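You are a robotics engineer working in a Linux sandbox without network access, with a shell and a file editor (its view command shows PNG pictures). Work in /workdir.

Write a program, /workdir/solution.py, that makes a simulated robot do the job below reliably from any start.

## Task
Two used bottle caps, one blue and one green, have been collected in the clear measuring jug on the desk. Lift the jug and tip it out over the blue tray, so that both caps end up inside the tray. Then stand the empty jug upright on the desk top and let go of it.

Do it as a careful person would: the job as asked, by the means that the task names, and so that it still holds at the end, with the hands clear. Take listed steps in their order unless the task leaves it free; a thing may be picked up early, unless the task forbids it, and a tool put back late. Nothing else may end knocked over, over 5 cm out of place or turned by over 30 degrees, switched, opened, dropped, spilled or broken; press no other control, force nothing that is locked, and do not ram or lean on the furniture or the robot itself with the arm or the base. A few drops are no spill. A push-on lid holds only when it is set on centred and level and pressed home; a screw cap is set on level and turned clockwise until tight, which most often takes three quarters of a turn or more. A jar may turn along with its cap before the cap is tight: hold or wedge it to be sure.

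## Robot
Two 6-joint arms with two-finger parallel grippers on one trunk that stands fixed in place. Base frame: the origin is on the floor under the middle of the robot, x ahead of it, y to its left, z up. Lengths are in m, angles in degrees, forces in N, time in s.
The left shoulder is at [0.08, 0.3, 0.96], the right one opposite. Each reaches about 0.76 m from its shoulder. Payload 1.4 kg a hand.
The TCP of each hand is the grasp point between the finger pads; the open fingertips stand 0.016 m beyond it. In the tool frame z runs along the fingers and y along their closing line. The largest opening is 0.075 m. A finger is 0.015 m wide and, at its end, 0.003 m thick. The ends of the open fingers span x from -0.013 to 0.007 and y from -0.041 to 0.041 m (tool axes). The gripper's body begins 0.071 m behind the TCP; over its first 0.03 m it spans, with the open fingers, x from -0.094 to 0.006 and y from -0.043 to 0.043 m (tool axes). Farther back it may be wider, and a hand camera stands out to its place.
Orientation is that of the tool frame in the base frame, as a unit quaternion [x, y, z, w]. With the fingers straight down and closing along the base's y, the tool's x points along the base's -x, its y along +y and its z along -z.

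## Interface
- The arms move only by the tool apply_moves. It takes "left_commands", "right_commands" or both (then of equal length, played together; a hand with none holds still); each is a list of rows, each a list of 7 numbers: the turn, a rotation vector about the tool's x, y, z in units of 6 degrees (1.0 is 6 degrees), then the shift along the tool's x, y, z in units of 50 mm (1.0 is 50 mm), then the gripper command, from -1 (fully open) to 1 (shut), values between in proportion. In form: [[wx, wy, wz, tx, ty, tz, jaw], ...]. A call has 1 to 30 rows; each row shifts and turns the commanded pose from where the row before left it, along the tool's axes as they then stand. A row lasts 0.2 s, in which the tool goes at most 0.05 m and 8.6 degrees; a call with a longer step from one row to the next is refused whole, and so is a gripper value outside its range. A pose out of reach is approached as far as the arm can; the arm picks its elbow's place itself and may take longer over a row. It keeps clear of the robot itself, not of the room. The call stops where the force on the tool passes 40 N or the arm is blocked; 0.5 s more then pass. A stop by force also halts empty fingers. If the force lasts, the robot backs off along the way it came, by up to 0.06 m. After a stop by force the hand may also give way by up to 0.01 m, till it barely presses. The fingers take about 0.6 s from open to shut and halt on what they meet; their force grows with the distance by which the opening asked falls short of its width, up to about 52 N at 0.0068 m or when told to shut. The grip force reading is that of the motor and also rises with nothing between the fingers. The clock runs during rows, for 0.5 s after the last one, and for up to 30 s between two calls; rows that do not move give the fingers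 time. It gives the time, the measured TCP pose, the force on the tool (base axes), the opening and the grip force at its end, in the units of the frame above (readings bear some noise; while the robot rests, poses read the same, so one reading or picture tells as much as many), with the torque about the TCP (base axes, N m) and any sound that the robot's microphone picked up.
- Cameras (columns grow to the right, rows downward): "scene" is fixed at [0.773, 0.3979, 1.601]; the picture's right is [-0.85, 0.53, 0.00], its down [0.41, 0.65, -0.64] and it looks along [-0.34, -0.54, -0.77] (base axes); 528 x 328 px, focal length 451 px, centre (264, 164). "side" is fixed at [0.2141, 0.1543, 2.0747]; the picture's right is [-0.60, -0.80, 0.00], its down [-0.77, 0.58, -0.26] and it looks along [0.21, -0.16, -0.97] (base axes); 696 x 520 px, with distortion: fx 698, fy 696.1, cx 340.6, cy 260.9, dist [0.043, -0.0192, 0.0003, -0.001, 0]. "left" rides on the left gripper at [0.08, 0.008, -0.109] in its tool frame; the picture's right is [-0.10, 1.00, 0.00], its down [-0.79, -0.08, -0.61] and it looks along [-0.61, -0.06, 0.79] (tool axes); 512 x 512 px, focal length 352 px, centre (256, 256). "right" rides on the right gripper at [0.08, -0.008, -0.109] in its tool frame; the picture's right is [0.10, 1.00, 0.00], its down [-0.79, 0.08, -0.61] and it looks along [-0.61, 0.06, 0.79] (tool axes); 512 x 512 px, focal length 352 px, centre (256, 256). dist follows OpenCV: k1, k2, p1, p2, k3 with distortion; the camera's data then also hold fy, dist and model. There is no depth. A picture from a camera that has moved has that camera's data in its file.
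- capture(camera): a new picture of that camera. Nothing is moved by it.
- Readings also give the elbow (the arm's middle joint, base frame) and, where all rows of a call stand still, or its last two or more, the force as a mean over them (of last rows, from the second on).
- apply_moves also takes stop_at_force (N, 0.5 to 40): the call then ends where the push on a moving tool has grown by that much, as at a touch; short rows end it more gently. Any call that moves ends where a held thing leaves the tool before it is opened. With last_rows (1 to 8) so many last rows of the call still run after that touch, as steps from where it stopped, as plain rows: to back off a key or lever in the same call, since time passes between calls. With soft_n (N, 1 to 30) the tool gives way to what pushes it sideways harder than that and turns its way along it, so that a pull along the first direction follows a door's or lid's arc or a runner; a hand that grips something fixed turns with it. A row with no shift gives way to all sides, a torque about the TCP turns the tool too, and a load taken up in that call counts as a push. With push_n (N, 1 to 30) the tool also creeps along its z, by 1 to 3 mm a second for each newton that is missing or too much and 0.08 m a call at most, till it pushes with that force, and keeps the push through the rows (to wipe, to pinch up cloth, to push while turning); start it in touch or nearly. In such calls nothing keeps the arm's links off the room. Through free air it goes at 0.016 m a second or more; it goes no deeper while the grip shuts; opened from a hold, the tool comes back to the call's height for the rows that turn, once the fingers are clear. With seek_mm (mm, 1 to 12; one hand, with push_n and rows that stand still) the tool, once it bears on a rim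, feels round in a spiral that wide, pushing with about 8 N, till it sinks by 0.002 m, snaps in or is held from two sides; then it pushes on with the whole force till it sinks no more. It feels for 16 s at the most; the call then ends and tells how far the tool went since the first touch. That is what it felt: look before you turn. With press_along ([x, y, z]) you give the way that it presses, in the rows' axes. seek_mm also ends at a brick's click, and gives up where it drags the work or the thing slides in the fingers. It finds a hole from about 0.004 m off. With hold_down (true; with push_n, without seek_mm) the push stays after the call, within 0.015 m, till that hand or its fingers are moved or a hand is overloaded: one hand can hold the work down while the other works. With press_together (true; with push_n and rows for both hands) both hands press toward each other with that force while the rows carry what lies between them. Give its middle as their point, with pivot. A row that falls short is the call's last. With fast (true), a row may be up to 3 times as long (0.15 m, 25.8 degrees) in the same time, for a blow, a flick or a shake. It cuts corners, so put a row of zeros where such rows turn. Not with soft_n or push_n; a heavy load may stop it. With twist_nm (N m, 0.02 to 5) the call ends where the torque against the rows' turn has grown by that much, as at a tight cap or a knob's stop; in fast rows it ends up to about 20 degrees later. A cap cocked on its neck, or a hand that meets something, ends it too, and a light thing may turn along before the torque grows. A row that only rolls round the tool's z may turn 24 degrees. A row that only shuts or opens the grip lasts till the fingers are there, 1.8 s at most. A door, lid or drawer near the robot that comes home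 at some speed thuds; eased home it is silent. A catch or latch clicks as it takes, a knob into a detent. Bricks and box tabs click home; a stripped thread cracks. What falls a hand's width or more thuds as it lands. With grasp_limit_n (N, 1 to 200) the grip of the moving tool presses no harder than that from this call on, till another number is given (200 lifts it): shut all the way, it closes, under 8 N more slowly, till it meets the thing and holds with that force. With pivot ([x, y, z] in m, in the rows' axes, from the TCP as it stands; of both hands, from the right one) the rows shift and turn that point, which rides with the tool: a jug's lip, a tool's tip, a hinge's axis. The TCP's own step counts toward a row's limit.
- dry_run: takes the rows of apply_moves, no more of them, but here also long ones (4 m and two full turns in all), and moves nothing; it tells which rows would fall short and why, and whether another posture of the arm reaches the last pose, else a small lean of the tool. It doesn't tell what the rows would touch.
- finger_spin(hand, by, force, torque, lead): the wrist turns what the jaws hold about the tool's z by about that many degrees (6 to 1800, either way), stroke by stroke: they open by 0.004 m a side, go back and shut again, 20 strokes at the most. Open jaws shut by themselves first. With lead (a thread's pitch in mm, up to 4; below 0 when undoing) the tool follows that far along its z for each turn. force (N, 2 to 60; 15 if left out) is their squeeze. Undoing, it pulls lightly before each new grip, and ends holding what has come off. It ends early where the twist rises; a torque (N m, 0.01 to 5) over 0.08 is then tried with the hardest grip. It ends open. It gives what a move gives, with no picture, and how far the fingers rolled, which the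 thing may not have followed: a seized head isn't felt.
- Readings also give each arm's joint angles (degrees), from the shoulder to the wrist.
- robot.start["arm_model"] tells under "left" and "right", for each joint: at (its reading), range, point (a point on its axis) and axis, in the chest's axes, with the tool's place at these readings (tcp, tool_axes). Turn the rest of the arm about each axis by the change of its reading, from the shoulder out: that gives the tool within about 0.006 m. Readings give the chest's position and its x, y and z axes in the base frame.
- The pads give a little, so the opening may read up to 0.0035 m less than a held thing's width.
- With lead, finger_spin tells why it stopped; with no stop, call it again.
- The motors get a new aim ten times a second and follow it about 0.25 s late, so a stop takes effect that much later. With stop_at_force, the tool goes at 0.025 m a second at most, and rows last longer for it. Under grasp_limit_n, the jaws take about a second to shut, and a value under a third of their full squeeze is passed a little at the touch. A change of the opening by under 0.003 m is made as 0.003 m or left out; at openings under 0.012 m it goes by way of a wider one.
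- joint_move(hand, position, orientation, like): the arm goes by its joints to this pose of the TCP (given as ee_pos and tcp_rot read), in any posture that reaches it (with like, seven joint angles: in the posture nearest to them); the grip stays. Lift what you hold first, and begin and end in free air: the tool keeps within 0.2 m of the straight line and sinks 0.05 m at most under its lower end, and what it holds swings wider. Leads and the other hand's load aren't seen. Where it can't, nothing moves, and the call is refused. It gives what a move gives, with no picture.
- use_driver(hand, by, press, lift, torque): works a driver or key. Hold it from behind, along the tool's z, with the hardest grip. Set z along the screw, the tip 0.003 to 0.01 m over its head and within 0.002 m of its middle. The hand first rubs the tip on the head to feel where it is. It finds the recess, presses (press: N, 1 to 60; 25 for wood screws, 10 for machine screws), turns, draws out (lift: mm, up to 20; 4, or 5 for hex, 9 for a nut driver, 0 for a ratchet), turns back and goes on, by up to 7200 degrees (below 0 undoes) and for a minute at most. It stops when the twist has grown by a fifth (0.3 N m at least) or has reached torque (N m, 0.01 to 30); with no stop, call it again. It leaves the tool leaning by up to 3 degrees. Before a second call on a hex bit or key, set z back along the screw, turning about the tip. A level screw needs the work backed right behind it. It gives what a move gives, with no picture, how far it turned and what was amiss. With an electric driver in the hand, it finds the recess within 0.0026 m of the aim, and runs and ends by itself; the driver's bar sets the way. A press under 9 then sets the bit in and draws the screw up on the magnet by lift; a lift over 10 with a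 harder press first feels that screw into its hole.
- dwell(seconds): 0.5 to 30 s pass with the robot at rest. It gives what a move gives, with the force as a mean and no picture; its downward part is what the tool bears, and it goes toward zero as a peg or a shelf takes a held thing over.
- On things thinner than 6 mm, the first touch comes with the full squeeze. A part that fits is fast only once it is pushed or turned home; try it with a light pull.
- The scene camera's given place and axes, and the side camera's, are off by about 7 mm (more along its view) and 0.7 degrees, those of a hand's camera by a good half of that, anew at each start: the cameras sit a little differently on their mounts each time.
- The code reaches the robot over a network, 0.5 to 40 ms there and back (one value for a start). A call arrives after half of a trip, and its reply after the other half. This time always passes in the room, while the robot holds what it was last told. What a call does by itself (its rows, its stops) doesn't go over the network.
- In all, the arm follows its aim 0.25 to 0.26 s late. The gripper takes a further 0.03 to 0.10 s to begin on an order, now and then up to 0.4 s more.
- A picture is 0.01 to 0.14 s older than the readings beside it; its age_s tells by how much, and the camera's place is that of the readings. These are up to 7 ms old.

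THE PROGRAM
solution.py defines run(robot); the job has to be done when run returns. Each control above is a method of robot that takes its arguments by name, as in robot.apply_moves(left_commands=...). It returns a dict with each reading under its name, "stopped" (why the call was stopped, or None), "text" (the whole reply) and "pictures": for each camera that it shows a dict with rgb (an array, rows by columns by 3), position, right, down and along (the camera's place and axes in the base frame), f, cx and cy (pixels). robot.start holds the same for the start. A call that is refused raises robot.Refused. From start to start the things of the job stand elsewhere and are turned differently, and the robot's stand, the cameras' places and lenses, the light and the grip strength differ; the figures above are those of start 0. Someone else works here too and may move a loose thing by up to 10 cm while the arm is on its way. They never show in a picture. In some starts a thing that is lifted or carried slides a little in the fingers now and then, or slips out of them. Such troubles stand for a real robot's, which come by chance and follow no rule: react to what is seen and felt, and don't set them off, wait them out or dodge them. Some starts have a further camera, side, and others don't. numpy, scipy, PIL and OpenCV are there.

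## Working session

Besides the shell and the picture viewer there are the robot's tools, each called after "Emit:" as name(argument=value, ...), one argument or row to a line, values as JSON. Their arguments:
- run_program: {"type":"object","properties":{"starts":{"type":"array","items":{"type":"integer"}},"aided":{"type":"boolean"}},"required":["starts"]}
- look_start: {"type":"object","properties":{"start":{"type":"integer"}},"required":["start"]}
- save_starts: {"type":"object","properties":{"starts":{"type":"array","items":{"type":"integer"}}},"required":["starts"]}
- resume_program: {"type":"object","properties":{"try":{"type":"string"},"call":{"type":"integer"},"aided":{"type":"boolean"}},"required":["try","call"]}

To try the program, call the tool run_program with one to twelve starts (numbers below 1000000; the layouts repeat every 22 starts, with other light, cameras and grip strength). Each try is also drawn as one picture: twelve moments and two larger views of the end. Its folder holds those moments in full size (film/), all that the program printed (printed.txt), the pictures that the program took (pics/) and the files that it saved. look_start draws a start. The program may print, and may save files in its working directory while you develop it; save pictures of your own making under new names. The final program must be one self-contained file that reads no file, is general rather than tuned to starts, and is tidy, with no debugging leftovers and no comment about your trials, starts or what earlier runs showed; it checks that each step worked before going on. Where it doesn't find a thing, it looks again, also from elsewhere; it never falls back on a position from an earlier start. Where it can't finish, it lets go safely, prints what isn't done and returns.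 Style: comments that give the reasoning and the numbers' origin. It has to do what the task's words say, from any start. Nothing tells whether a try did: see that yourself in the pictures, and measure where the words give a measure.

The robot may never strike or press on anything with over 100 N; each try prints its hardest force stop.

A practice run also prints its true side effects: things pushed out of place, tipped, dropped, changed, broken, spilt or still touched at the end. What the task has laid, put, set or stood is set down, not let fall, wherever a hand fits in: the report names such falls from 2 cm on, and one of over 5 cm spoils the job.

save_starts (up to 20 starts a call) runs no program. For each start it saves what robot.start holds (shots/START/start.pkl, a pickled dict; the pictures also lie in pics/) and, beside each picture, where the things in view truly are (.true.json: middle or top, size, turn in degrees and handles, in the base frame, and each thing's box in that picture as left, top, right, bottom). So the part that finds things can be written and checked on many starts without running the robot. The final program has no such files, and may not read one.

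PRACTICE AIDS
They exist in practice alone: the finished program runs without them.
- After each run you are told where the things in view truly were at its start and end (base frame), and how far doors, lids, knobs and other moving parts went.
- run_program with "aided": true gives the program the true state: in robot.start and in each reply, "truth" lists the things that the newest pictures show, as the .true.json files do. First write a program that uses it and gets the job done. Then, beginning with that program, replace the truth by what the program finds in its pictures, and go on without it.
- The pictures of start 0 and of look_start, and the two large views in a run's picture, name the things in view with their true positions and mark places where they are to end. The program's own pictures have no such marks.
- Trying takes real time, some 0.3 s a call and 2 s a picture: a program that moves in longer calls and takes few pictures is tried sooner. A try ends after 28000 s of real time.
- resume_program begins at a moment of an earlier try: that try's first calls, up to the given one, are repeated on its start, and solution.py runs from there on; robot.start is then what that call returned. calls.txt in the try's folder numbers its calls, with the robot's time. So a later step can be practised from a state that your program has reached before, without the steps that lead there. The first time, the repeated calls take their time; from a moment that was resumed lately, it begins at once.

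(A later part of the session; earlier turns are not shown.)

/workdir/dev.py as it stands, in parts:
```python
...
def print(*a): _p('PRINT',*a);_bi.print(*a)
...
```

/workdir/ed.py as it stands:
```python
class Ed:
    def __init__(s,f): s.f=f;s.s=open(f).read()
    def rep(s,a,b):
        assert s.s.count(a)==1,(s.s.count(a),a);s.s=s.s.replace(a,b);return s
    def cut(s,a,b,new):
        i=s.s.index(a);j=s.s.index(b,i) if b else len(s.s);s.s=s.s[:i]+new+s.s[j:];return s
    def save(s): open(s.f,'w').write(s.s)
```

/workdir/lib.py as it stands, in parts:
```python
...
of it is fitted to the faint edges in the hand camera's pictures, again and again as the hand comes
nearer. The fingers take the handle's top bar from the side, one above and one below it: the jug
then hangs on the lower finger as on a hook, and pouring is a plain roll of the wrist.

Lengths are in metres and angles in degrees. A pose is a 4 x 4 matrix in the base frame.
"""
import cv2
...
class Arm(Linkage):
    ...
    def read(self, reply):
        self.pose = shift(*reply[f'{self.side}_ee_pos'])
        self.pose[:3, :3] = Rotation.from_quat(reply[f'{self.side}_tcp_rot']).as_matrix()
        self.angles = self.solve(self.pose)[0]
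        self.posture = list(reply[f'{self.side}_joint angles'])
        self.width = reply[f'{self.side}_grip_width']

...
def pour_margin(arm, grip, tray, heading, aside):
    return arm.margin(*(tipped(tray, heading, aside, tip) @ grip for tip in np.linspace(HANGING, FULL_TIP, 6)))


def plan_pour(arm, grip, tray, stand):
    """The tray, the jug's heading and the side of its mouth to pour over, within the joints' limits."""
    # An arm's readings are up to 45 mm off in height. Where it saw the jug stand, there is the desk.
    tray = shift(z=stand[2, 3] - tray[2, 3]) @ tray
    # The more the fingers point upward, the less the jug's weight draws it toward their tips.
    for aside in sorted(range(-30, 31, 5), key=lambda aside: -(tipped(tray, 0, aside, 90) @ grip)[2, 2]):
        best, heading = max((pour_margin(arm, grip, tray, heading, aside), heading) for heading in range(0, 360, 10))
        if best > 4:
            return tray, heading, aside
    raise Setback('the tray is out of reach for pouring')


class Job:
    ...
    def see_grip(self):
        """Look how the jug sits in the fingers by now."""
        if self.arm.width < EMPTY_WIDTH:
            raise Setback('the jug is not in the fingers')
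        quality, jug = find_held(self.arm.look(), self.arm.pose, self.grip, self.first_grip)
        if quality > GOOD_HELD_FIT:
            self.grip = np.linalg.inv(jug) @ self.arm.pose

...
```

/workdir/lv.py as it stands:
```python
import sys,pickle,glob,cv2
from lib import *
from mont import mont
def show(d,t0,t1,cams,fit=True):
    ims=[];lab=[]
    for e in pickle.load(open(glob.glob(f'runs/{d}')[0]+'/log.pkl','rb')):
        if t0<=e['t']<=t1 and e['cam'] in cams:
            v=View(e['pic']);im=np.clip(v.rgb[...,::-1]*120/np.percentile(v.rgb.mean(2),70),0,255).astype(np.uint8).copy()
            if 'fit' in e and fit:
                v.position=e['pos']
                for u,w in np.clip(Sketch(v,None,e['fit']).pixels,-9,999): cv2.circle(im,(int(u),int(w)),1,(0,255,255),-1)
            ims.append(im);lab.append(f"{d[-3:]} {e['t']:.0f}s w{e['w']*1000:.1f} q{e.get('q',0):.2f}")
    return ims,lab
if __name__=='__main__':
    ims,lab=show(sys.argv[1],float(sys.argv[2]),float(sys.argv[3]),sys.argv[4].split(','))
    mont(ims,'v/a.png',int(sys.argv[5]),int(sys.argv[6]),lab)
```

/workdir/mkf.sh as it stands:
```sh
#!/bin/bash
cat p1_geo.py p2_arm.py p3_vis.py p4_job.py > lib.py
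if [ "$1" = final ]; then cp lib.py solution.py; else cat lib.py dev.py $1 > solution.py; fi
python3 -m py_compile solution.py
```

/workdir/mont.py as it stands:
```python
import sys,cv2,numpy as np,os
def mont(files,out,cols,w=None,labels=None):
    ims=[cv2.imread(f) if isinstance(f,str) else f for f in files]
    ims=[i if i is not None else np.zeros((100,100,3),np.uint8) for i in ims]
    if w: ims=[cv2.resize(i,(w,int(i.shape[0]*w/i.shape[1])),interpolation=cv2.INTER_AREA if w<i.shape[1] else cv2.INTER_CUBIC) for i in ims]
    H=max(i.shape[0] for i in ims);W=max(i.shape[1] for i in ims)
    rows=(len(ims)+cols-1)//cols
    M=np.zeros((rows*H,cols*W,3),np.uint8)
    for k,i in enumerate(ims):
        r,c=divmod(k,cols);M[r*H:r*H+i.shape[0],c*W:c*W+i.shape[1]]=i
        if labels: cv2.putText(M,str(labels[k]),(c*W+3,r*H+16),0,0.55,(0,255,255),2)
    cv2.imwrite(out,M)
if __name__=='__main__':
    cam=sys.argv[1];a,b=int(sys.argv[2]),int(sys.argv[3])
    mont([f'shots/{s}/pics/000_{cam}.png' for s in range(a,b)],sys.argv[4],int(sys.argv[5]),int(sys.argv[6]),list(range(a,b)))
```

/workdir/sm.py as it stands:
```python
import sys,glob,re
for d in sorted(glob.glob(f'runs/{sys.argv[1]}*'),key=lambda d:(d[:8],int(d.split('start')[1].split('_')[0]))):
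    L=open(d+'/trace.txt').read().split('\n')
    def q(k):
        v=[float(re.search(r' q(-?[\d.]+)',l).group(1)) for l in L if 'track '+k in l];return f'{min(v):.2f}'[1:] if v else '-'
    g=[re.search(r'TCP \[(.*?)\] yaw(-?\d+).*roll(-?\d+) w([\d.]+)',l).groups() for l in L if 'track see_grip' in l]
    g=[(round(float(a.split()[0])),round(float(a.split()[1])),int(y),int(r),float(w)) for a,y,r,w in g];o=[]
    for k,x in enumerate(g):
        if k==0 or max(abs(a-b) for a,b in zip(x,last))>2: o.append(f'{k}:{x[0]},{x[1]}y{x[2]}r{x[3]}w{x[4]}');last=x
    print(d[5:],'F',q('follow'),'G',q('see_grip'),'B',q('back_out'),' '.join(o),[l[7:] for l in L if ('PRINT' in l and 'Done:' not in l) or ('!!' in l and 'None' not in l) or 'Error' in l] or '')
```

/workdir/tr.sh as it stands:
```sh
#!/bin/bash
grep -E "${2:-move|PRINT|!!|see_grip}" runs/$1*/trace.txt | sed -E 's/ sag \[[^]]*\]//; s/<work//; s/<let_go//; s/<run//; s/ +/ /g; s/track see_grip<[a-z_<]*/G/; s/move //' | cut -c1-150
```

Emit:
run_program(
  starts=[56,57,58,59,60,61,62,63],
)

```text
start 56: the program ran to its end; ended at 82 s after 53 calls; force stops 0; side effects: none; picture: runs/042_start56/film.png
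truly, at the start (base frame, m): measuring jug middle [0.721, -0.014, 0.833], turned -90.0 degrees; plastic tray middle [0.478, 0.034, 0.782], turned 118.0 degrees; used bottle cap middle [0.74, -0.02, 0.77], turned -90.0 degrees; used bottle cap middle [0.7, 0.02, 0.771], turned -90.0 degrees; grey desk top [0.78, 0.45, 0.76], turned -90.0 degrees; plaster flake middle [0.659, 0.038, 0.761], turned -90.0 degrees; desk bin pedal middle [0.749, 0.52, 0.789], turned to -0.0 degrees (shut 0.0, open 10.0); plaster flake middle [0.732, 0.053, 0.761], turned 64.0 degrees; plaster flake middle [0.698, -0.012, 0.76], turned -13.0 degrees
truly, at the end (base frame, m): measuring jug middle [0.768, -0.097, 0.832], turned -89.0 degrees; plastic tray middle [0.478, 0.034, 0.782], turned 118.0 degrees; used bottle cap middle [0.444, 0.088, 0.769], turned -31.0 degrees; used bottle cap middle [0.449, 0.121, 0.769], turned -171.0 degrees; grey desk top [0.78, 0.45, 0.76], turned -90.0 degrees; kitchen scale tare button middle [0.604, -0.725, 0.929], slid to -0.0 (shut 0.0, open 0.002)
truly, parts that move: desk bin pedal turns from 0 (shut) to 10 (open) degrees: -0 at the start, -0 to -0 on the way, -0 at the end; hand soap bottle pump slides from 0 (shut) to 13 (open) mm: -0 at the start, -0 to -0 on the way, -0 at the end; kitchen scale tare button slides from 0 (shut) to 2 (open) mm: -0 at the start, -0 to -0 on the way, -0 at the end
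Done: both caps are in the tray and the empty jug stands on the desk.

start 57: the program ran to its end; ended at 132 s after 85 calls; force stops 0; side effects: none; picture: runs/042_start57/film.png
truly, at the start (base frame, m): measuring jug middle [0.671, -0.014, 0.833], turned -90.0 degrees; plastic tray middle [0.453, 0.001, 0.782], turned -84.0 degrees; used bottle cap middle [0.69, -0.02, 0.77], turned -90.0 degrees; used bottle cap middle [0.65, 0.02, 0.771], turned -90.0 degrees; grey desk top [0.73, 0.45, 0.76], turned -90.0 degrees; plaster flake middle [0.609, 0.038, 0.761], turned -90.0 degrees; desk bin pedal middle [0.699, 0.52, 0.789], turned to -0.0 degrees (shut 0.0, open 10.0); pedal bin middle [0.765, 0.52, 0.916], turned -90.0 degrees; kitchen scale middle [0.64, -0.67, 0.919], turned -90.0 degrees
truly, at the end (base frame, m): measuring jug middle [0.694, -0.199, 0.832], turned -82.0 degrees; plastic tray middle [0.453, 0.001, 0.782], turned -84.0 degrees; used bottle cap middle [0.427, -0.001, 0.769], turned -20.0 degrees; used bottle cap middle [0.413, 0.041, 0.769], turned 60.0 degrees; grey desk top [0.73, 0.45, 0.76], turned -90.0 degrees; kitchen scale tare button middle [0.554, -0.725, 0.929], slid to -0.0 (shut 0.0, open 0.002); kitchen scale middle [0.64, -0.67, 0.919], turned -90.0 degrees
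truly, parts that move: desk bin pedal turns from 0 (shut) to 10 (open) degrees: -0 at the start, -0 to -0 on the way, -0 at the end; hand soap bottle pump slides from 0 (shut) to 13 (open) mm: -0 at the start, -0 to -0 on the way, -0 at the end; green spray bottle trigger turns from 0 (shut) to 20 (open) degrees: -0 at the start, -0 to -0 on the way, -0 at the end; kitchen scale tare button slides from 0 (shut) to 2 (open) mm: -0 at the start, -0 to -0 on the way, -0 at the end
Setback: the jug no longer sits square in the fingers.
Done: both caps are in the tray and the empty jug stands on the desk.

start 58: the program ran to its end; ended at 148 s after 91 calls; force stops 0; side effects: none; picture: runs/042_start58/film.png
truly, at the start (base frame, m): measuring jug middle [0.671, -0.014, 0.833], turned -90.0 degrees; plastic tray middle [0.385, 0.052, 0.782], turned 172.0 degrees; used bottle cap middle [0.69, -0.02, 0.77], turned -90.0 degrees; used bottle cap middle [0.65, 0.02, 0.771], turned -90.0 degrees; plaster flake middle [0.609, 0.038, 0.761], turned -90.0 degrees; desk bin pedal middle [0.699, 0.52, 0.789], turned to -0.0 degrees (shut 0.0, open 10.0); pedal bin middle [0.765, 0.52, 0.916], turned -90.0 degrees; kitchen scale middle [0.64, -0.67, 0.919], turned -90.0 degrees
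truly, at the end (base frame, m): measuring jug middle [0.644, 0.09, 0.832], turned -88.0 degrees; plastic tray middle [0.385, 0.052, 0.782], turned 172.0 degrees; used bottle cap middle [0.455, 0.101, 0.769], turned -95.0 degrees; used bottle cap middle [0.327, 0.045, 0.769], turned 108.0 degrees; kitchen scale tare button middle [0.554, -0.725, 0.929], slid to -0.0 (shut 0.0, open 0.002); kitchen scale middle [0.64, -0.67, 0.919], turned -90.0 degrees
truly, parts that move: desk bin pedal turns from 0 (shut) to 10 (open) degrees: -0 at the start, -0 to -0 on the way, -0 at the end; hand soap bottle pump slides from 0 (shut) to 13 (open) mm: -0 at the start, -0 to -0 on the way, -0 at the end; green spray bottle trigger turns from 0 (shut) to 20 (open) degrees: -0 at the start, -0 to -0 on the way, -0 at the end; kitchen scale tare button slides from 0 (shut) to 2 (open) mm: -0 at the start, -0 to -0 on the way, -0 at the end
Setback: the jug no longer sits square in the fingers.
Done: both caps are in the tray and the empty jug stands on the desk.

start 59: the program ran to its end; ended at 90 s after 53 calls; force stops 0; side effects: none; picture: runs/042_start59/film.png
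truly, at the start (base frame, m): measuring jug middle [0.721, -0.064, 0.833], turned -90.0 degrees; plastic tray middle [0.504, -0.103, 0.782], turned 91.0 degrees; used bottle cap middle [0.74, -0.07, 0.77], turned -90.0 degrees; used bottle cap middle [0.7, -0.03, 0.771], turned -90.0 degrees; grey desk top [0.78, 0.4, 0.76], turned -90.0 degrees; desk bin pedal middle [0.749, 0.47, 0.789], turned to -0.0 degrees (shut 0.0, open 10.0); plaster flake middle [0.698, -0.062, 0.76], turned -13.0 degrees; plaster flake middle [0.659, -0.012, 0.761], turned -90.0 degrees
truly, at the end (base frame, m): measuring jug middle [0.768, -0.142, 0.832], turned -93.0 degrees; plastic tray middle [0.504, -0.103, 0.782], turned 91.0 degrees; used bottle cap middle [0.537, -0.039, 0.769], turned 40.0 degrees; used bottle cap middle [0.433, -0.082, 0.769], turned -179.0 degrees; grey desk top [0.78, 0.4, 0.76], turned -90.0 degrees
truly, parts that move: desk bin pedal turns from 0 (shut) to 10 (open) degrees: -0 at the start, -0 to -0 on the way, -0 at the end; hand soap bottle pump slides from 0 (shut) to 13 (open) mm: -0 at the start, -0 to -0 on the way, -0 at the end
Done: both caps are in the tray and the empty jug stands on the desk.

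start 60: the program ran to its end; ended at 97 s after 58 calls; force stops 0; side effects: none; picture: runs/042_start60/film.png
truly, at the start (base frame, m): measuring jug middle [0.721, -0.064, 0.833], turned -90.0 degrees; plastic tray middle [0.459, 0.081, 0.782], turned -33.0 degrees; used bottle cap middle [0.74, -0.07, 0.77], turned -90.0 degrees; used bottle cap middle [0.7, -0.03, 0.771], turned -90.0 degrees; grey desk top [0.78, 0.4, 0.76], turned -90.0 degrees; desk bin pedal middle [0.749, 0.47, 0.789], turned to -0.0 degrees (shut 0.0, open 10.0); plaster flake middle [0.659, -0.012, 0.761], turned -90.0 degrees
truly, at the end (base frame, m): measuring jug middle [0.753, -0.192, 0.832], turned -81.0 degrees; plastic tray middle [0.459, 0.081, 0.782], turned -33.0 degrees; used bottle cap middle [0.404, 0.162, 0.769], turned 133.0 degrees; used bottle cap middle [0.446, 0.178, 0.769], turned -179.0 degrees; grey desk top [0.78, 0.4, 0.76], turned -90.0 degrees
truly, parts that move: desk bin pedal turns from 0 (shut) to 10 (open) degrees: -0 at the start, -0 to -0 on the way, -0 at the end; hand soap bottle pump slides from 0 (shut) to 13 (open) mm: -0 at the start, -0 to -0 on the way, -0 at the end; green spray bottle trigger turns from 0 (shut) to 20 (open) degrees: -0 at the start, -0 to -0 on the way, -0 at the end
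Done: both caps are in the tray and the empty jug stands on the desk.

start 61: the program ran to its end; ended at 87 s after 55 calls; force stops 0; side effects: none; picture: runs/042_start61/film.png
truly, at the start (base frame, m): measuring jug middle [0.721, -0.064, 0.833], turned -90.0 degrees; plastic tray middle [0.466, 0.048, 0.782], turned 96.0 degrees; used bottle cap middle [0.74, -0.07, 0.77], turned -90.0 degrees; used bottle cap middle [0.7, -0.03, 0.771], turned -90.0 degrees; grey desk top [0.78, 0.4, 0.76], turned -90.0 degrees; plaster flake middle [0.698, -0.062, 0.76], turned -13.0 degrees; desk bin pedal middle [0.749, 0.47, 0.789], turned to -0.0 degrees (shut 0.0, open 10.0); plaster flake middle [0.659, -0.012, 0.761], turned -90.0 degrees
truly, at the end (base frame, m): measuring jug middle [0.749, -0.193, 0.832], turned -85.0 degrees; plastic tray middle [0.466, 0.048, 0.782], turned 96.0 degrees; used bottle cap middle [0.491, 0.121, 0.769], turned 56.0 degrees; used bottle cap middle [0.398, 0.024, 0.769], turned 120.0 degrees; grey desk top [0.78, 0.4, 0.76], turned -90.0 degrees
truly, parts that move: desk bin pedal turns from 0 (shut) to 10 (open) degrees: -0 at the start, -0 to -0 on the way, -0 at the end; hand soap bottle pump slides from 0 (shut) to 13 (open) mm: -0 at the start, -0 to -0 on the way, -0 at the end
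Done: both caps are in the tray and the empty jug stands on the desk.

start 62: the program ran to its end; ended at 130 s after 68 calls; force stops 0; side effects: jug tipped; flake was pushed out of place; picture: runs/042_start62/film.png
truly, at the start (base frame, m): measuring jug middle [0.721, -0.014, 0.833], turned -90.0 degrees; plastic tray middle [0.46, -0.048, 0.782], turned -96.0 degrees; used bottle cap middle [0.74, -0.02, 0.77], turned -90.0 degrees; used bottle cap middle [0.7, 0.02, 0.771], turned -90.0 degrees; grey desk top [0.78, 0.45, 0.76], turned -90.0 degrees; plaster flake middle [0.659, 0.038, 0.761], turned -90.0 degrees; desk bin pedal middle [0.749, 0.52, 0.789], turned to -0.0 degrees (shut 0.0, open 10.0); plaster flake middle [0.698, -0.012, 0.76], turned -13.0 degrees
truly, at the end (base frame, m): measuring jug middle [0.873, -0.065, 0.808], turned -9.0 degrees; plastic tray middle [0.46, -0.048, 0.782], turned -96.0 degrees; used bottle cap middle [0.535, 0.021, 0.769], turned -122.0 degrees; used bottle cap middle [0.428, 0.029, 0.778], turned 89.0 degrees; grey desk top [0.78, 0.45, 0.76], turned -90.0 degrees; kitchen scale tare button middle [0.604, -0.725, 0.929], slid to -0.0 (shut 0.0, open 0.002)
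truly, parts that move: desk bin pedal turns from 0 (shut) to 10 (open) degrees: -0 at the start, -0 to -0 on the way, -0 at the end; hand soap bottle pump slides from 0 (shut) to 13 (open) mm: -0 at the start, -0 to -0 on the way, -0 at the end; kitchen scale tare button slides from 0 (shut) to 2 (open) mm: -0 at the start, -0 to -0 on the way, -0 at the end
Setback: the jug is not to be seen standing on the desk.
Setback: the jug is not to be seen standing on the desk.
Not done: the jug is not to be seen standing on the desk.

start 63: the program ran to its end; ended at 87 s after 55 calls; force stops 0; side effects: none; picture: runs/042_start63/film.png
truly, at the start (base frame, m): measuring jug middle [0.771, -0.014, 0.833], turned -90.0 degrees; plastic tray middle [0.515, -0.069, 0.782], turned 79.0 degrees; used bottle cap middle [0.79, -0.02, 0.77], turned -90.0 degrees; used bottle cap middle [0.75, 0.02, 0.771], turned -90.0 degrees; grey desk top [0.83, 0.45, 0.76], turned -90.0 degrees; plaster flake middle [0.709, 0.038, 0.761], turned -90.0 degrees
truly, at the end (base frame, m): measuring jug middle [0.782, -0.087, 0.832], turned -90.0 degrees; plastic tray middle [0.515, -0.069, 0.782], turned 79.0 degrees; used bottle cap middle [0.467, 0.038, 0.769], turned 154.0 degrees; used bottle cap middle [0.451, 0.022, 0.778], turned 151.0 degrees; grey desk top [0.83, 0.45, 0.76], turned -90.0 degrees
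truly, parts that move: hand soap bottle pump slides from 0 (shut) to 13 (open) mm: -0 at the start, -0 to -0 on the way, -0 at the end
Done: both caps are in the tray and the empty jug stands on the desk.
```

```bash
cd /workdir && python3 sm.py 042 | cut -c1-420
```

```text
042_start56 F .55 G .60 B .57 0:75,-4y81r101w12.3 1:81,-2y77r103w12.3 
042_start57 F .45 G .58 B .59 0:73,-5y80r99w12.0 1:89,-7y68r132w13.2 4:86,-8y68r133w13.2 5:72,-6y78r98w11.5 7:75,-4y79r97w11.3 ['PRINT Setback: the jug no longer sits square in the fingers.']
042_start58 F .45 G .50 B .55 0:72,-3y80r96w11.5 2:85,-4y72r117w13.7 3:86,-7y69r118w12.9 6:74,-3y83r100w12.3 10:74,-4y79r97w11.5 ['PRINT Setback: the jug no longer sits square in the fingers.']
042_start59 F .54 G .60 B .59 0:75,-3y80r99w11.8 4:72,-10y70r90w9.4 5:79,-10y71r102w11.0 6:84,-9y69r100w10.9 
042_start60 F .61 G .53 B .65 0:73,-3y82r100w12.5 1:77,-3y79r106w13.2 4:78,-4y72r101w12.1 5:83,-12y71r130w12.5 6:86,-10y72r131w12.5 ['   !! [] stopped in row 4 (right hand): the arm was blocked; the commanded pose is now the measured one']
042_start61 F .61 G .63 B .63 0:73,-3y82r99w11.9 6:88,-12y78r139w11.5 
042_start62 F .71 G .71 B .08 0:72,-2y84r100w12.5 6:90,-10y82r153w12.2 ['PRINT Setback: the jug is not to be seen standing on the desk.', 'PRINT Setback: the jug is not to be seen standing on the desk.', 'PRINT Not done: the jug is not to be seen standing on the desk.']
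042_start63 F .60 G .65 B .48 0:73,-3y82r99w11.9 2:74,-4y78r97w11.4 4:73,-4y75r94w10.6 
```

```bash
cd /workdir; grep -E "move |PRINT|!!|track (see|back)|LOOSEN" runs/042_start62/trace.txt | sed -E 's/<work//; s/<let_go//; s/<run//; s/ sag \[[^]]*\]//; s/ +/ /g; s/track see_grip<[a-z_<]*/G/; s/move //' | cut -c1-170 | sed -n 17,40p; python3 lv.py 042_start62 60 90 right 4 400
```

```text
 44.6 !! ['heard: thud, thud'] None
 44.6 #29 carry<pour r [ 485.6 -183.1 1039.5] err [-2.5 0.1 1.1] [-0.3 0. 0.2] m25 w12.5 F56.9
 47.3 #30 carry<set_down r [ 744.6 -143.3 1034.6] err [-0.3 1.7 -5.2] [ 0.2 0.5 -0.2] m22 w12.5 F56.5
 47.3 G q0.80 [ 750. -200.7 888.5] h-92 l51.6 TCP [ 73.8 -0.7 134. ] yaw83 pit0 roll100 w12.5
 50.1 #32 carry<set_down r [ 746.6 -141. 1000.4] err [ 1.2 -1. -3.6] [ 0.5 0.1 -0.9] m23 w12.5 F56.8
 50.1 G q0.75 [ 753.1 -132.4 844.6] h-91 l25.3 TCP [ 73.6 -0.7 133.7] yaw83 pit0 roll100 w12.5
 52.3 #34 carry<set_down r [ 748. -138.6 964.3] err [-0.9 -0.2 -3.8] [ 0.5 -0.2 -0.3] m22 w12.5 F57.1
 55.3 LOOSEN 0.021 0.0122 57.5
 56.3 #37 carry<set_down r [ 749.6 -136. 925.6] err [ 2.6 -3. 37.8] [-5.2 0.3 2.3] m16 w12.2 F57.5
 56.3 G q0.72 [ 788.5 -175.6 815.4] h-94 l50.3 TCP [ 89.6 -10.1 128.2] yaw82 pit11 roll153 w12.2
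 62.0 #39 carry<land<set_down r [ 738.7 -155.1 962.8] err [ 0.3 -1.8 0.9] [-0.5 0.4 -2.2] m-2 w12.2 F56.9
 62.7 #40 carry<land<set_down r [ 738.7 -155.1 954.8] err [ 0.9 -1. 7.2] [-0.6 0.3 -2.5] m-2 w12.2 F56.6
 63.5 #41 land<set_down r [ 739.6 -156.1 962. ] err [1.6 0. 0. ] [ 0.1 -0.1 -0.2] m1 w12.2 F57.0
 68.9 #43 rock_upright<set_down r [ 750.2 -246.2 906.2] err [ 0.3 0.2 -0.2] [ 0.3 -0.1 -0.1] m15 w22.3 F0.1
 70.2 track back_out q0.08 [ 753.4 -164.9 777.5] h-84 l1.9 d [-1.1 -1.6 5.8] [6.7 3. 5. ] TCP [ 77.2 -8.5 130.8] yaw79 pit-1 roll102 w41.2 
 73.4 #46 back_out r [ 715.9 -248.3 904. ] err [ 2.1 -0.6 -1. ] [ 0.3 -0.3 0. ] m15 w41.2 F0.1
 75.5 #47 back_out r [ 619.3 -228.6 971.8] err [-1.4 1.3 -1.3] [ 0.1 0.2 -0. ] m23 w41.2 F0.1
 77.8 #50 travel<look_at<survey r [ 610.6 -192.2 981. ] err [ 1.8 -0.5 0.6] [-0.4 -0.1 0.1] m22 w75.1 F0.0
 93.5 #52 travel<look_at<places_for_jug r [ 402.2 -110. 1058.8] err [-0.8 -1.8 5.1] [-0.3 -0.3 0.2] m25 w75.1 F0.0
 95.7 #54 travel<look_at<places_for_jug r [ 323.7 -300.1 1058.8] err [-0.5 0.2 -0.3] [-0.4 0.3 -0.4] m30 w75.1 F0.0
 99.4 #56 travel<look_at<places_for_jug r [ 406.9 124.7 1058.8] err [-0.4 1.5 -6.4] [ 0.9 0.1 -0. ] m22 w75.1 F0.0
 99.4 PRINT Setback: the jug is not to be seen standing on the desk.
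 103.7 #60 travel<look_at<survey r [ 610.6 -192.2 981. ] err [ 1.4 -0.1 -1. ] [ 0.1 -0.2 -0. ] m22 w75.1 F0.1
 119.6 #62 travel<look_at<places_for_jug r [ 402.2 -110. 1058.8] err [-0.9 -3.8 0.6] [ 0. -0.2 0.3] m25 w75.1 F0.1
```

View /workdir/v/a.png

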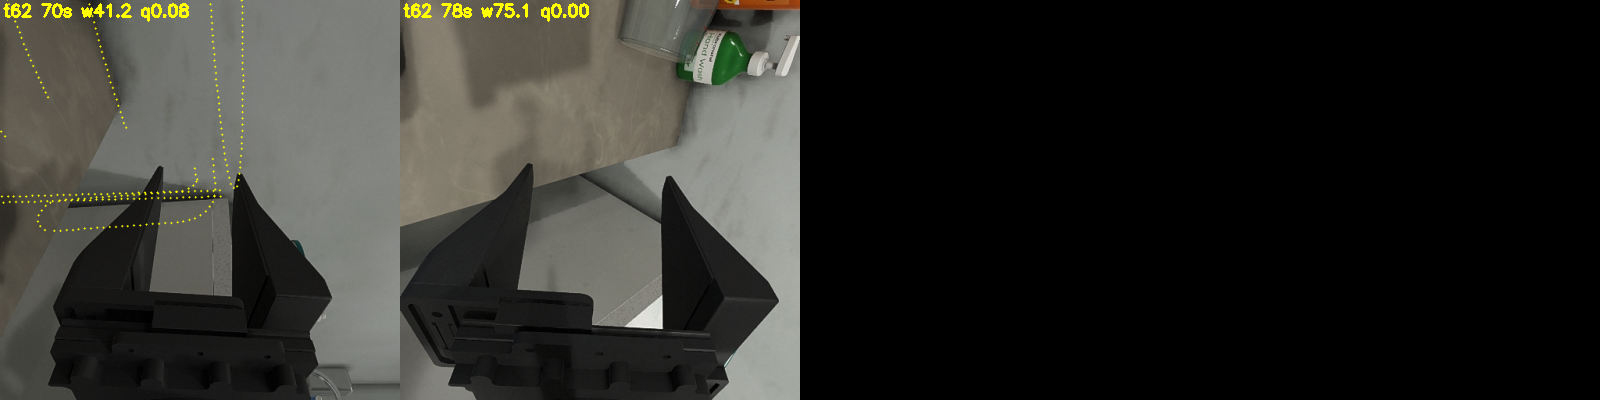

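```bash
cd /workdir && python3 - <<'EOF'
import glob,re
n=0
for p in ('014','017','026','027','030','031','032','035','036','039','041'):
  for d in sorted(glob.glob(f'runs/{p}*')):
    n+=1;L=open(d+'/trace.txt').read().split('\n');out=[];prev=100;last=''
    for l in L:
        if ' move ' in l: last=l.split()[3]
        m=re.search(r'track see_grip.* l([\d.]+) .*TCP \[(.*?)\] yaw(-?\d+).*roll(-?\d+) w([\d.]+)',l)
        if m:
            r=int(m.group(4))
            if r-prev>10: out.append(f"{last[6:14]}:{prev}->{r} y{m.group(2).split()[1]} lean{m.group(1)}")
            prev=r
    if out: print(d[5:],'L',int(d.split('start')[1])%22,out)
print(n)
EOF
```

```text
017_start66 L 0 ['hover<em:102->114 y-5.7 lean11.7']
026_start71 L 5 ['take<wor:100->111 y-2.5 lean65.1']
026_start75 L 9 ['take<wor:97->109 y-7.6 lean64.4']
030_start46 L 2 ['take<wor:99->126 y-5.3 lean86.0']
030_start47 L 3 ['take<wor:98->111 y-6.6 lean66.9']
031_start90 L 2 ['take<wor:100->122 y-5.3 lean80.1']
032_start222 L 2 ['take<wor:100->135 y-11.1 lean92.7', 'take<wor:100->133 y-7.6 lean92.2', 'take<wor:100->138 y-7. lean96.8']
035_start103 L 15 ['take<wor:97->119 y-5.8 lean51.7']
035_start104 L 16 ['take<wor:100->132 y-15.1 lean57.0', 'take<wor:100->134 y-11. lean59.5']
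035_start107 L 19 ['take<wor:100->130 y-15.5 lean57.8']
035_start310 L 2 ['set_down:91->142 y-16.3 lean54.9']
039_start310 L 2 ['take<wor:100->129 y-10.1 lean61.4']
101
```

```bash
cd /workdir && python3 - <<'EOF'
from ed import Ed
e=Ed('p1_geo.py')
e.rep('''nearer. The fingers take the handle's top bar from the side, one above and one below it: the jug
then hangs on the lower finger as on a hook, and pouring is a plain roll of the wrist.
''','''nearer. The fingers take the handle's top bar from the side, one above and one below it: the jug
then hangs on the lower finger as on a hook, and pouring is a plain roll of the wrist. It is carried
at the angle at which it hangs by itself. The hand camera watches how it sits in the fingers, and
after a large slide it is set down and taken anew.
''').save()
e=Ed('p4_job.py')
e.rep("    # An arm's readings are up to 45 mm off in height. Where it saw the jug stand, there is the desk.\n",
      "    # The hand lies some degrees off its reading, which makes up to 45 mm in height. For this arm,\n    # the desk is therefore at the height at which it saw the jug stand.\n")
e.rep('''        best, heading = max((pour_margin(arm, grip, tray, heading, aside), heading) for heading in range(0, 360, 10))
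        if best > 4:
''','''        heading = max(range(0, 360, 10), key=lambda heading: pour_margin(arm, grip, tray, heading, aside))
        if pour_margin(arm, grip, tray, heading, aside) > 4:
''')
e.save()
EOF
./mkf.sh; awk 'length>112{print FILENAME": "FNR": "length}' lib.py; python3 -m pyflakes lib.py 2>&1 | head; sed -n '/^def poised/,/^class Job/p' p4_job.py; sed -n '/# -- pouring/,/# -- the whole/p' p4_job.py
```

```text
lib.py: 415: 114
python3.13: No module named pyflakes
def poised(place, tip, height=None):
    """The jug over a place, tipped by a roll of the wrist; the more it is tipped, the higher its heel."""
    if height is None:
        height = np.interp(tip, (0, HANGING), (HOVER, CLEAR))
    pose = swung(tip, BAR_MIDDLE)
    return place @ shift(z=height - carried(pose, HEEL)[0, 2]) @ pose


def tipped(tray, heading, aside, tip):
    """The jug tipped over the tray, toward a side of its mouth that lies by aside off the spout."""
    lowest = turn('z', aside)
    pose = turn('z', heading) @ lowest @ turn('y', -tip) @ np.linalg.inv(lowest)
    lip, heel = carried(pose @ lowest, np.array([[-SPOUT_REACH, 0, JUG_HEIGHT], HEEL]))
    # The caps fly on by some 5 cm, so the lip stays that far short of the tray's middle.
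    over = tray[:2, 3] + 0.05 * turn('z', heading + aside)[:2, 0]
    return shift(*(over - lip[:2]), tray[2, 3] + CLEAR - min(lip[2], heel[2])) @ pose


def pour_margin(arm, grip, tray, heading, aside):
    return arm.margin(*(tipped(tray, heading, aside, tip) @ grip for tip in np.linspace(HANGING, FULL_TIP, 6)))


def plan_pour(arm, grip, tray, stand):
    """The tray, the jug's heading and the side of its mouth to pour over, within the joints' limits."""
    # The hand lies some degrees off its reading, which makes up to 45 mm in height. For this arm,
    # the desk is therefore at the height at which it saw the jug stand.
    tray = shift(z=stand[2, 3] - tray[2, 3]) @ tray
    # The more the fingers point upward, the less the jug's weight draws it toward their tips.
    for aside in sorted(range(-30, 31, 5), key=lambda aside: -(tipped(tray, 0, aside, 90) @ grip)[2, 2]):
        heading = max(range(0, 360, 10), key=lambda heading: pour_margin(arm, grip, tray, heading, aside))
        if pour_margin(arm, grip, tray, heading, aside) > 4:
            return tray, heading, aside
    raise Setback('the tray is out of reach for pouring')


class Job:
    # -- pouring

    def pour(self):
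        """Carry the jug over the tray, wherever that is by now, and tip it out."""
        for _ in range(4):
            planned = plan_pour(self.arm, self.grip, self.tray, self.stand)
            self.carry(tipped(*planned, HANGING))
            self.check_hold()
            views = self.fixed_views()
            # Half hidden by the arm, the tray is found up to 3 cm off, or not at all. It is wide
            # enough to catch the caps 6 cm off their aim.
            tray = find_tray(views)
            if tray is not None and np.linalg.norm(tray[:2, 3] - self.tray[:2, 3]) > 0.035:
                self.tray = tray
            elif pour_margin(self.arm, self.grip, *planned) > 1:    # a slide on the way may have used it up
                break
        else:
            raise Setback('the jug does not come to rest over the tray')
        self.desk_views += views
        self.poured = True
        self.carry(*(tipped(*planned, tip) for tip in POUR), step=0.04, degrees=8.0)

    # -- setting down

    def free_place(self):
        """A pose for the jug near where it stood: on bare desk, off the tray and within reach."""
        here = self.stand[:2, 3]
        cost = np.min([clutter(view, here) for view in self.desk_views], axis=0)
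        # A crumb of 1 square cm is 0.7 % of the footprint; that is worth going 10 cm for.
        cost += 0.07 * distance_from(here)
        for point, room in ((0, RIM_RADIUS + 0.03), (UPRIGHT_X[0], 0.04)):
            cost += 10 * np.maximum(room - outside_tray(self.tray, PLAN + point * self.stand[:2, 0]), 0)
        # A jug that has to land on its heel would come to stand this far toward its handle.
        drift = (carried(swung(self.tilt(), BAR_MIDDLE), HEEL) - HEEL)[0, 0]
        coarse = np.s_[::3, ::3]
        best = PLAN[coarse].reshape(-1, 2)[np.argsort(cost[coarse], axis=None)[:300]]

        def ease(place):
            """Room in the joints to bring the jug and to leave it, with some to spare for a slide."""
            way_out = (place @ stop for stop in self.stops[2:])
            return min(self.arm.margin(poised(place, HANGING) @ self.grip, *way_out), 8)

        return max((shift(*(xy - here)) @ self.stand @ shift(-drift) for xy in best), key=ease)

    def land(self):
        """Lower the jug until the desk bears it: upright, or on its heel if the wrist cannot right it."""
        arm, place = self.arm, poised(self.stand, self.tilt(), 0)
        self.carry(place, step=0.005, free=False)
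        # Hand the weight over to the desk, then ask for 8 mm more at a time until the hand stays put.
        arm.sag = self.empty_sag
        for depth in 0.008 * np.arange(1, 7):
            before = arm.pose[2, 3]
            self.carry(shift(z=-depth) @ place, step=0.004, free=False)
            if before - arm.pose[2, 3] < 0.003:
                break
        # Stop pressing, or the upper finger would come down on the bar when the fingers open.
        resting = arm.pose
        arm.move(resting, free=False)
        if arm.pose[2, 3] > resting[2, 3] + 0.005:
            raise Setback('the jug does not rest on the desk')

    def rock_upright(self):
        """Ease the fingers, so that the jug turns freely on the lower one, and lead it round its heel."""
        self.arm.grip(EASED)
        grips = steps(self.grip, self.first_grip, 0.002, 3)
        leaning = poised(self.stand, self.tilt(), 0)
        turns = np.linspace(0, -self.tilt(), len(grips) + 1)[1:]
        self.arm.move(*(leaning @ swung(by, HEEL) @ grip for by, grip in zip(turns, grips)),
                      step=0.008, free=False)
        self.grip = self.first_grip

    def set_down(self):
        """Bring the jug back, right it close above the desk, stand it down and open the fingers."""
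        if self.held_jug()[2, 3] > self.stand[2, 3] + 2 * HOVER:
            self.stand = self.free_place()
            self.carry(poised(self.stand, HANGING))
            # A swing in the fingers lowers the heel by up to 5 cm, so look again half way down.
            for goal in (HANGING / 2, 0):
                self.see_grip()
                tips = np.linspace(lean(self.held_jug()), max(goal, self.tilt()), 5)[1:]
                self.carry(*(poised(self.stand, tip) for tip in tips))
        self.see_grip()
        self.land()
        if self.tilt():
            self.rock_upright()
        self.jug, self.grip = self.held_jug(), None
        self.arm.grip(NARROW)

    def back_out(self):
        """Leave the handle the way the hand came."""
        stops, self.stops = self.stops[::-1], []
        if len(stops) > 2:
            quality, jug = track(self.arm.look(), self.jug, 0.005, 4)
            if quality > GOOD_FIT:
                self.jug = jug
            self.arm.move(*(self.jug @ stop for stop in stops[1:-2]), step=0.008)
        if stops:
            self.arm.move(*(self.jug @ stop for stop in stops[-2:]), step=0.02)

    def let_go(self):
        """Put down what is held and get the hand clear, after a pour as well as after a setback."""
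        if self.grip is not None and self.arm.width < EMPTY_WIDTH:
            self.jug, self.grip, self.stops = self.held_jug(), None, []
            self.arm.sag = self.empty_sag
            self.arm.move(self.arm.pose @ shift(z=-0.06), step=0.015)
        if self.grip is not None:
            self.set_down()
        self.back_out()

    # -- the whole
```

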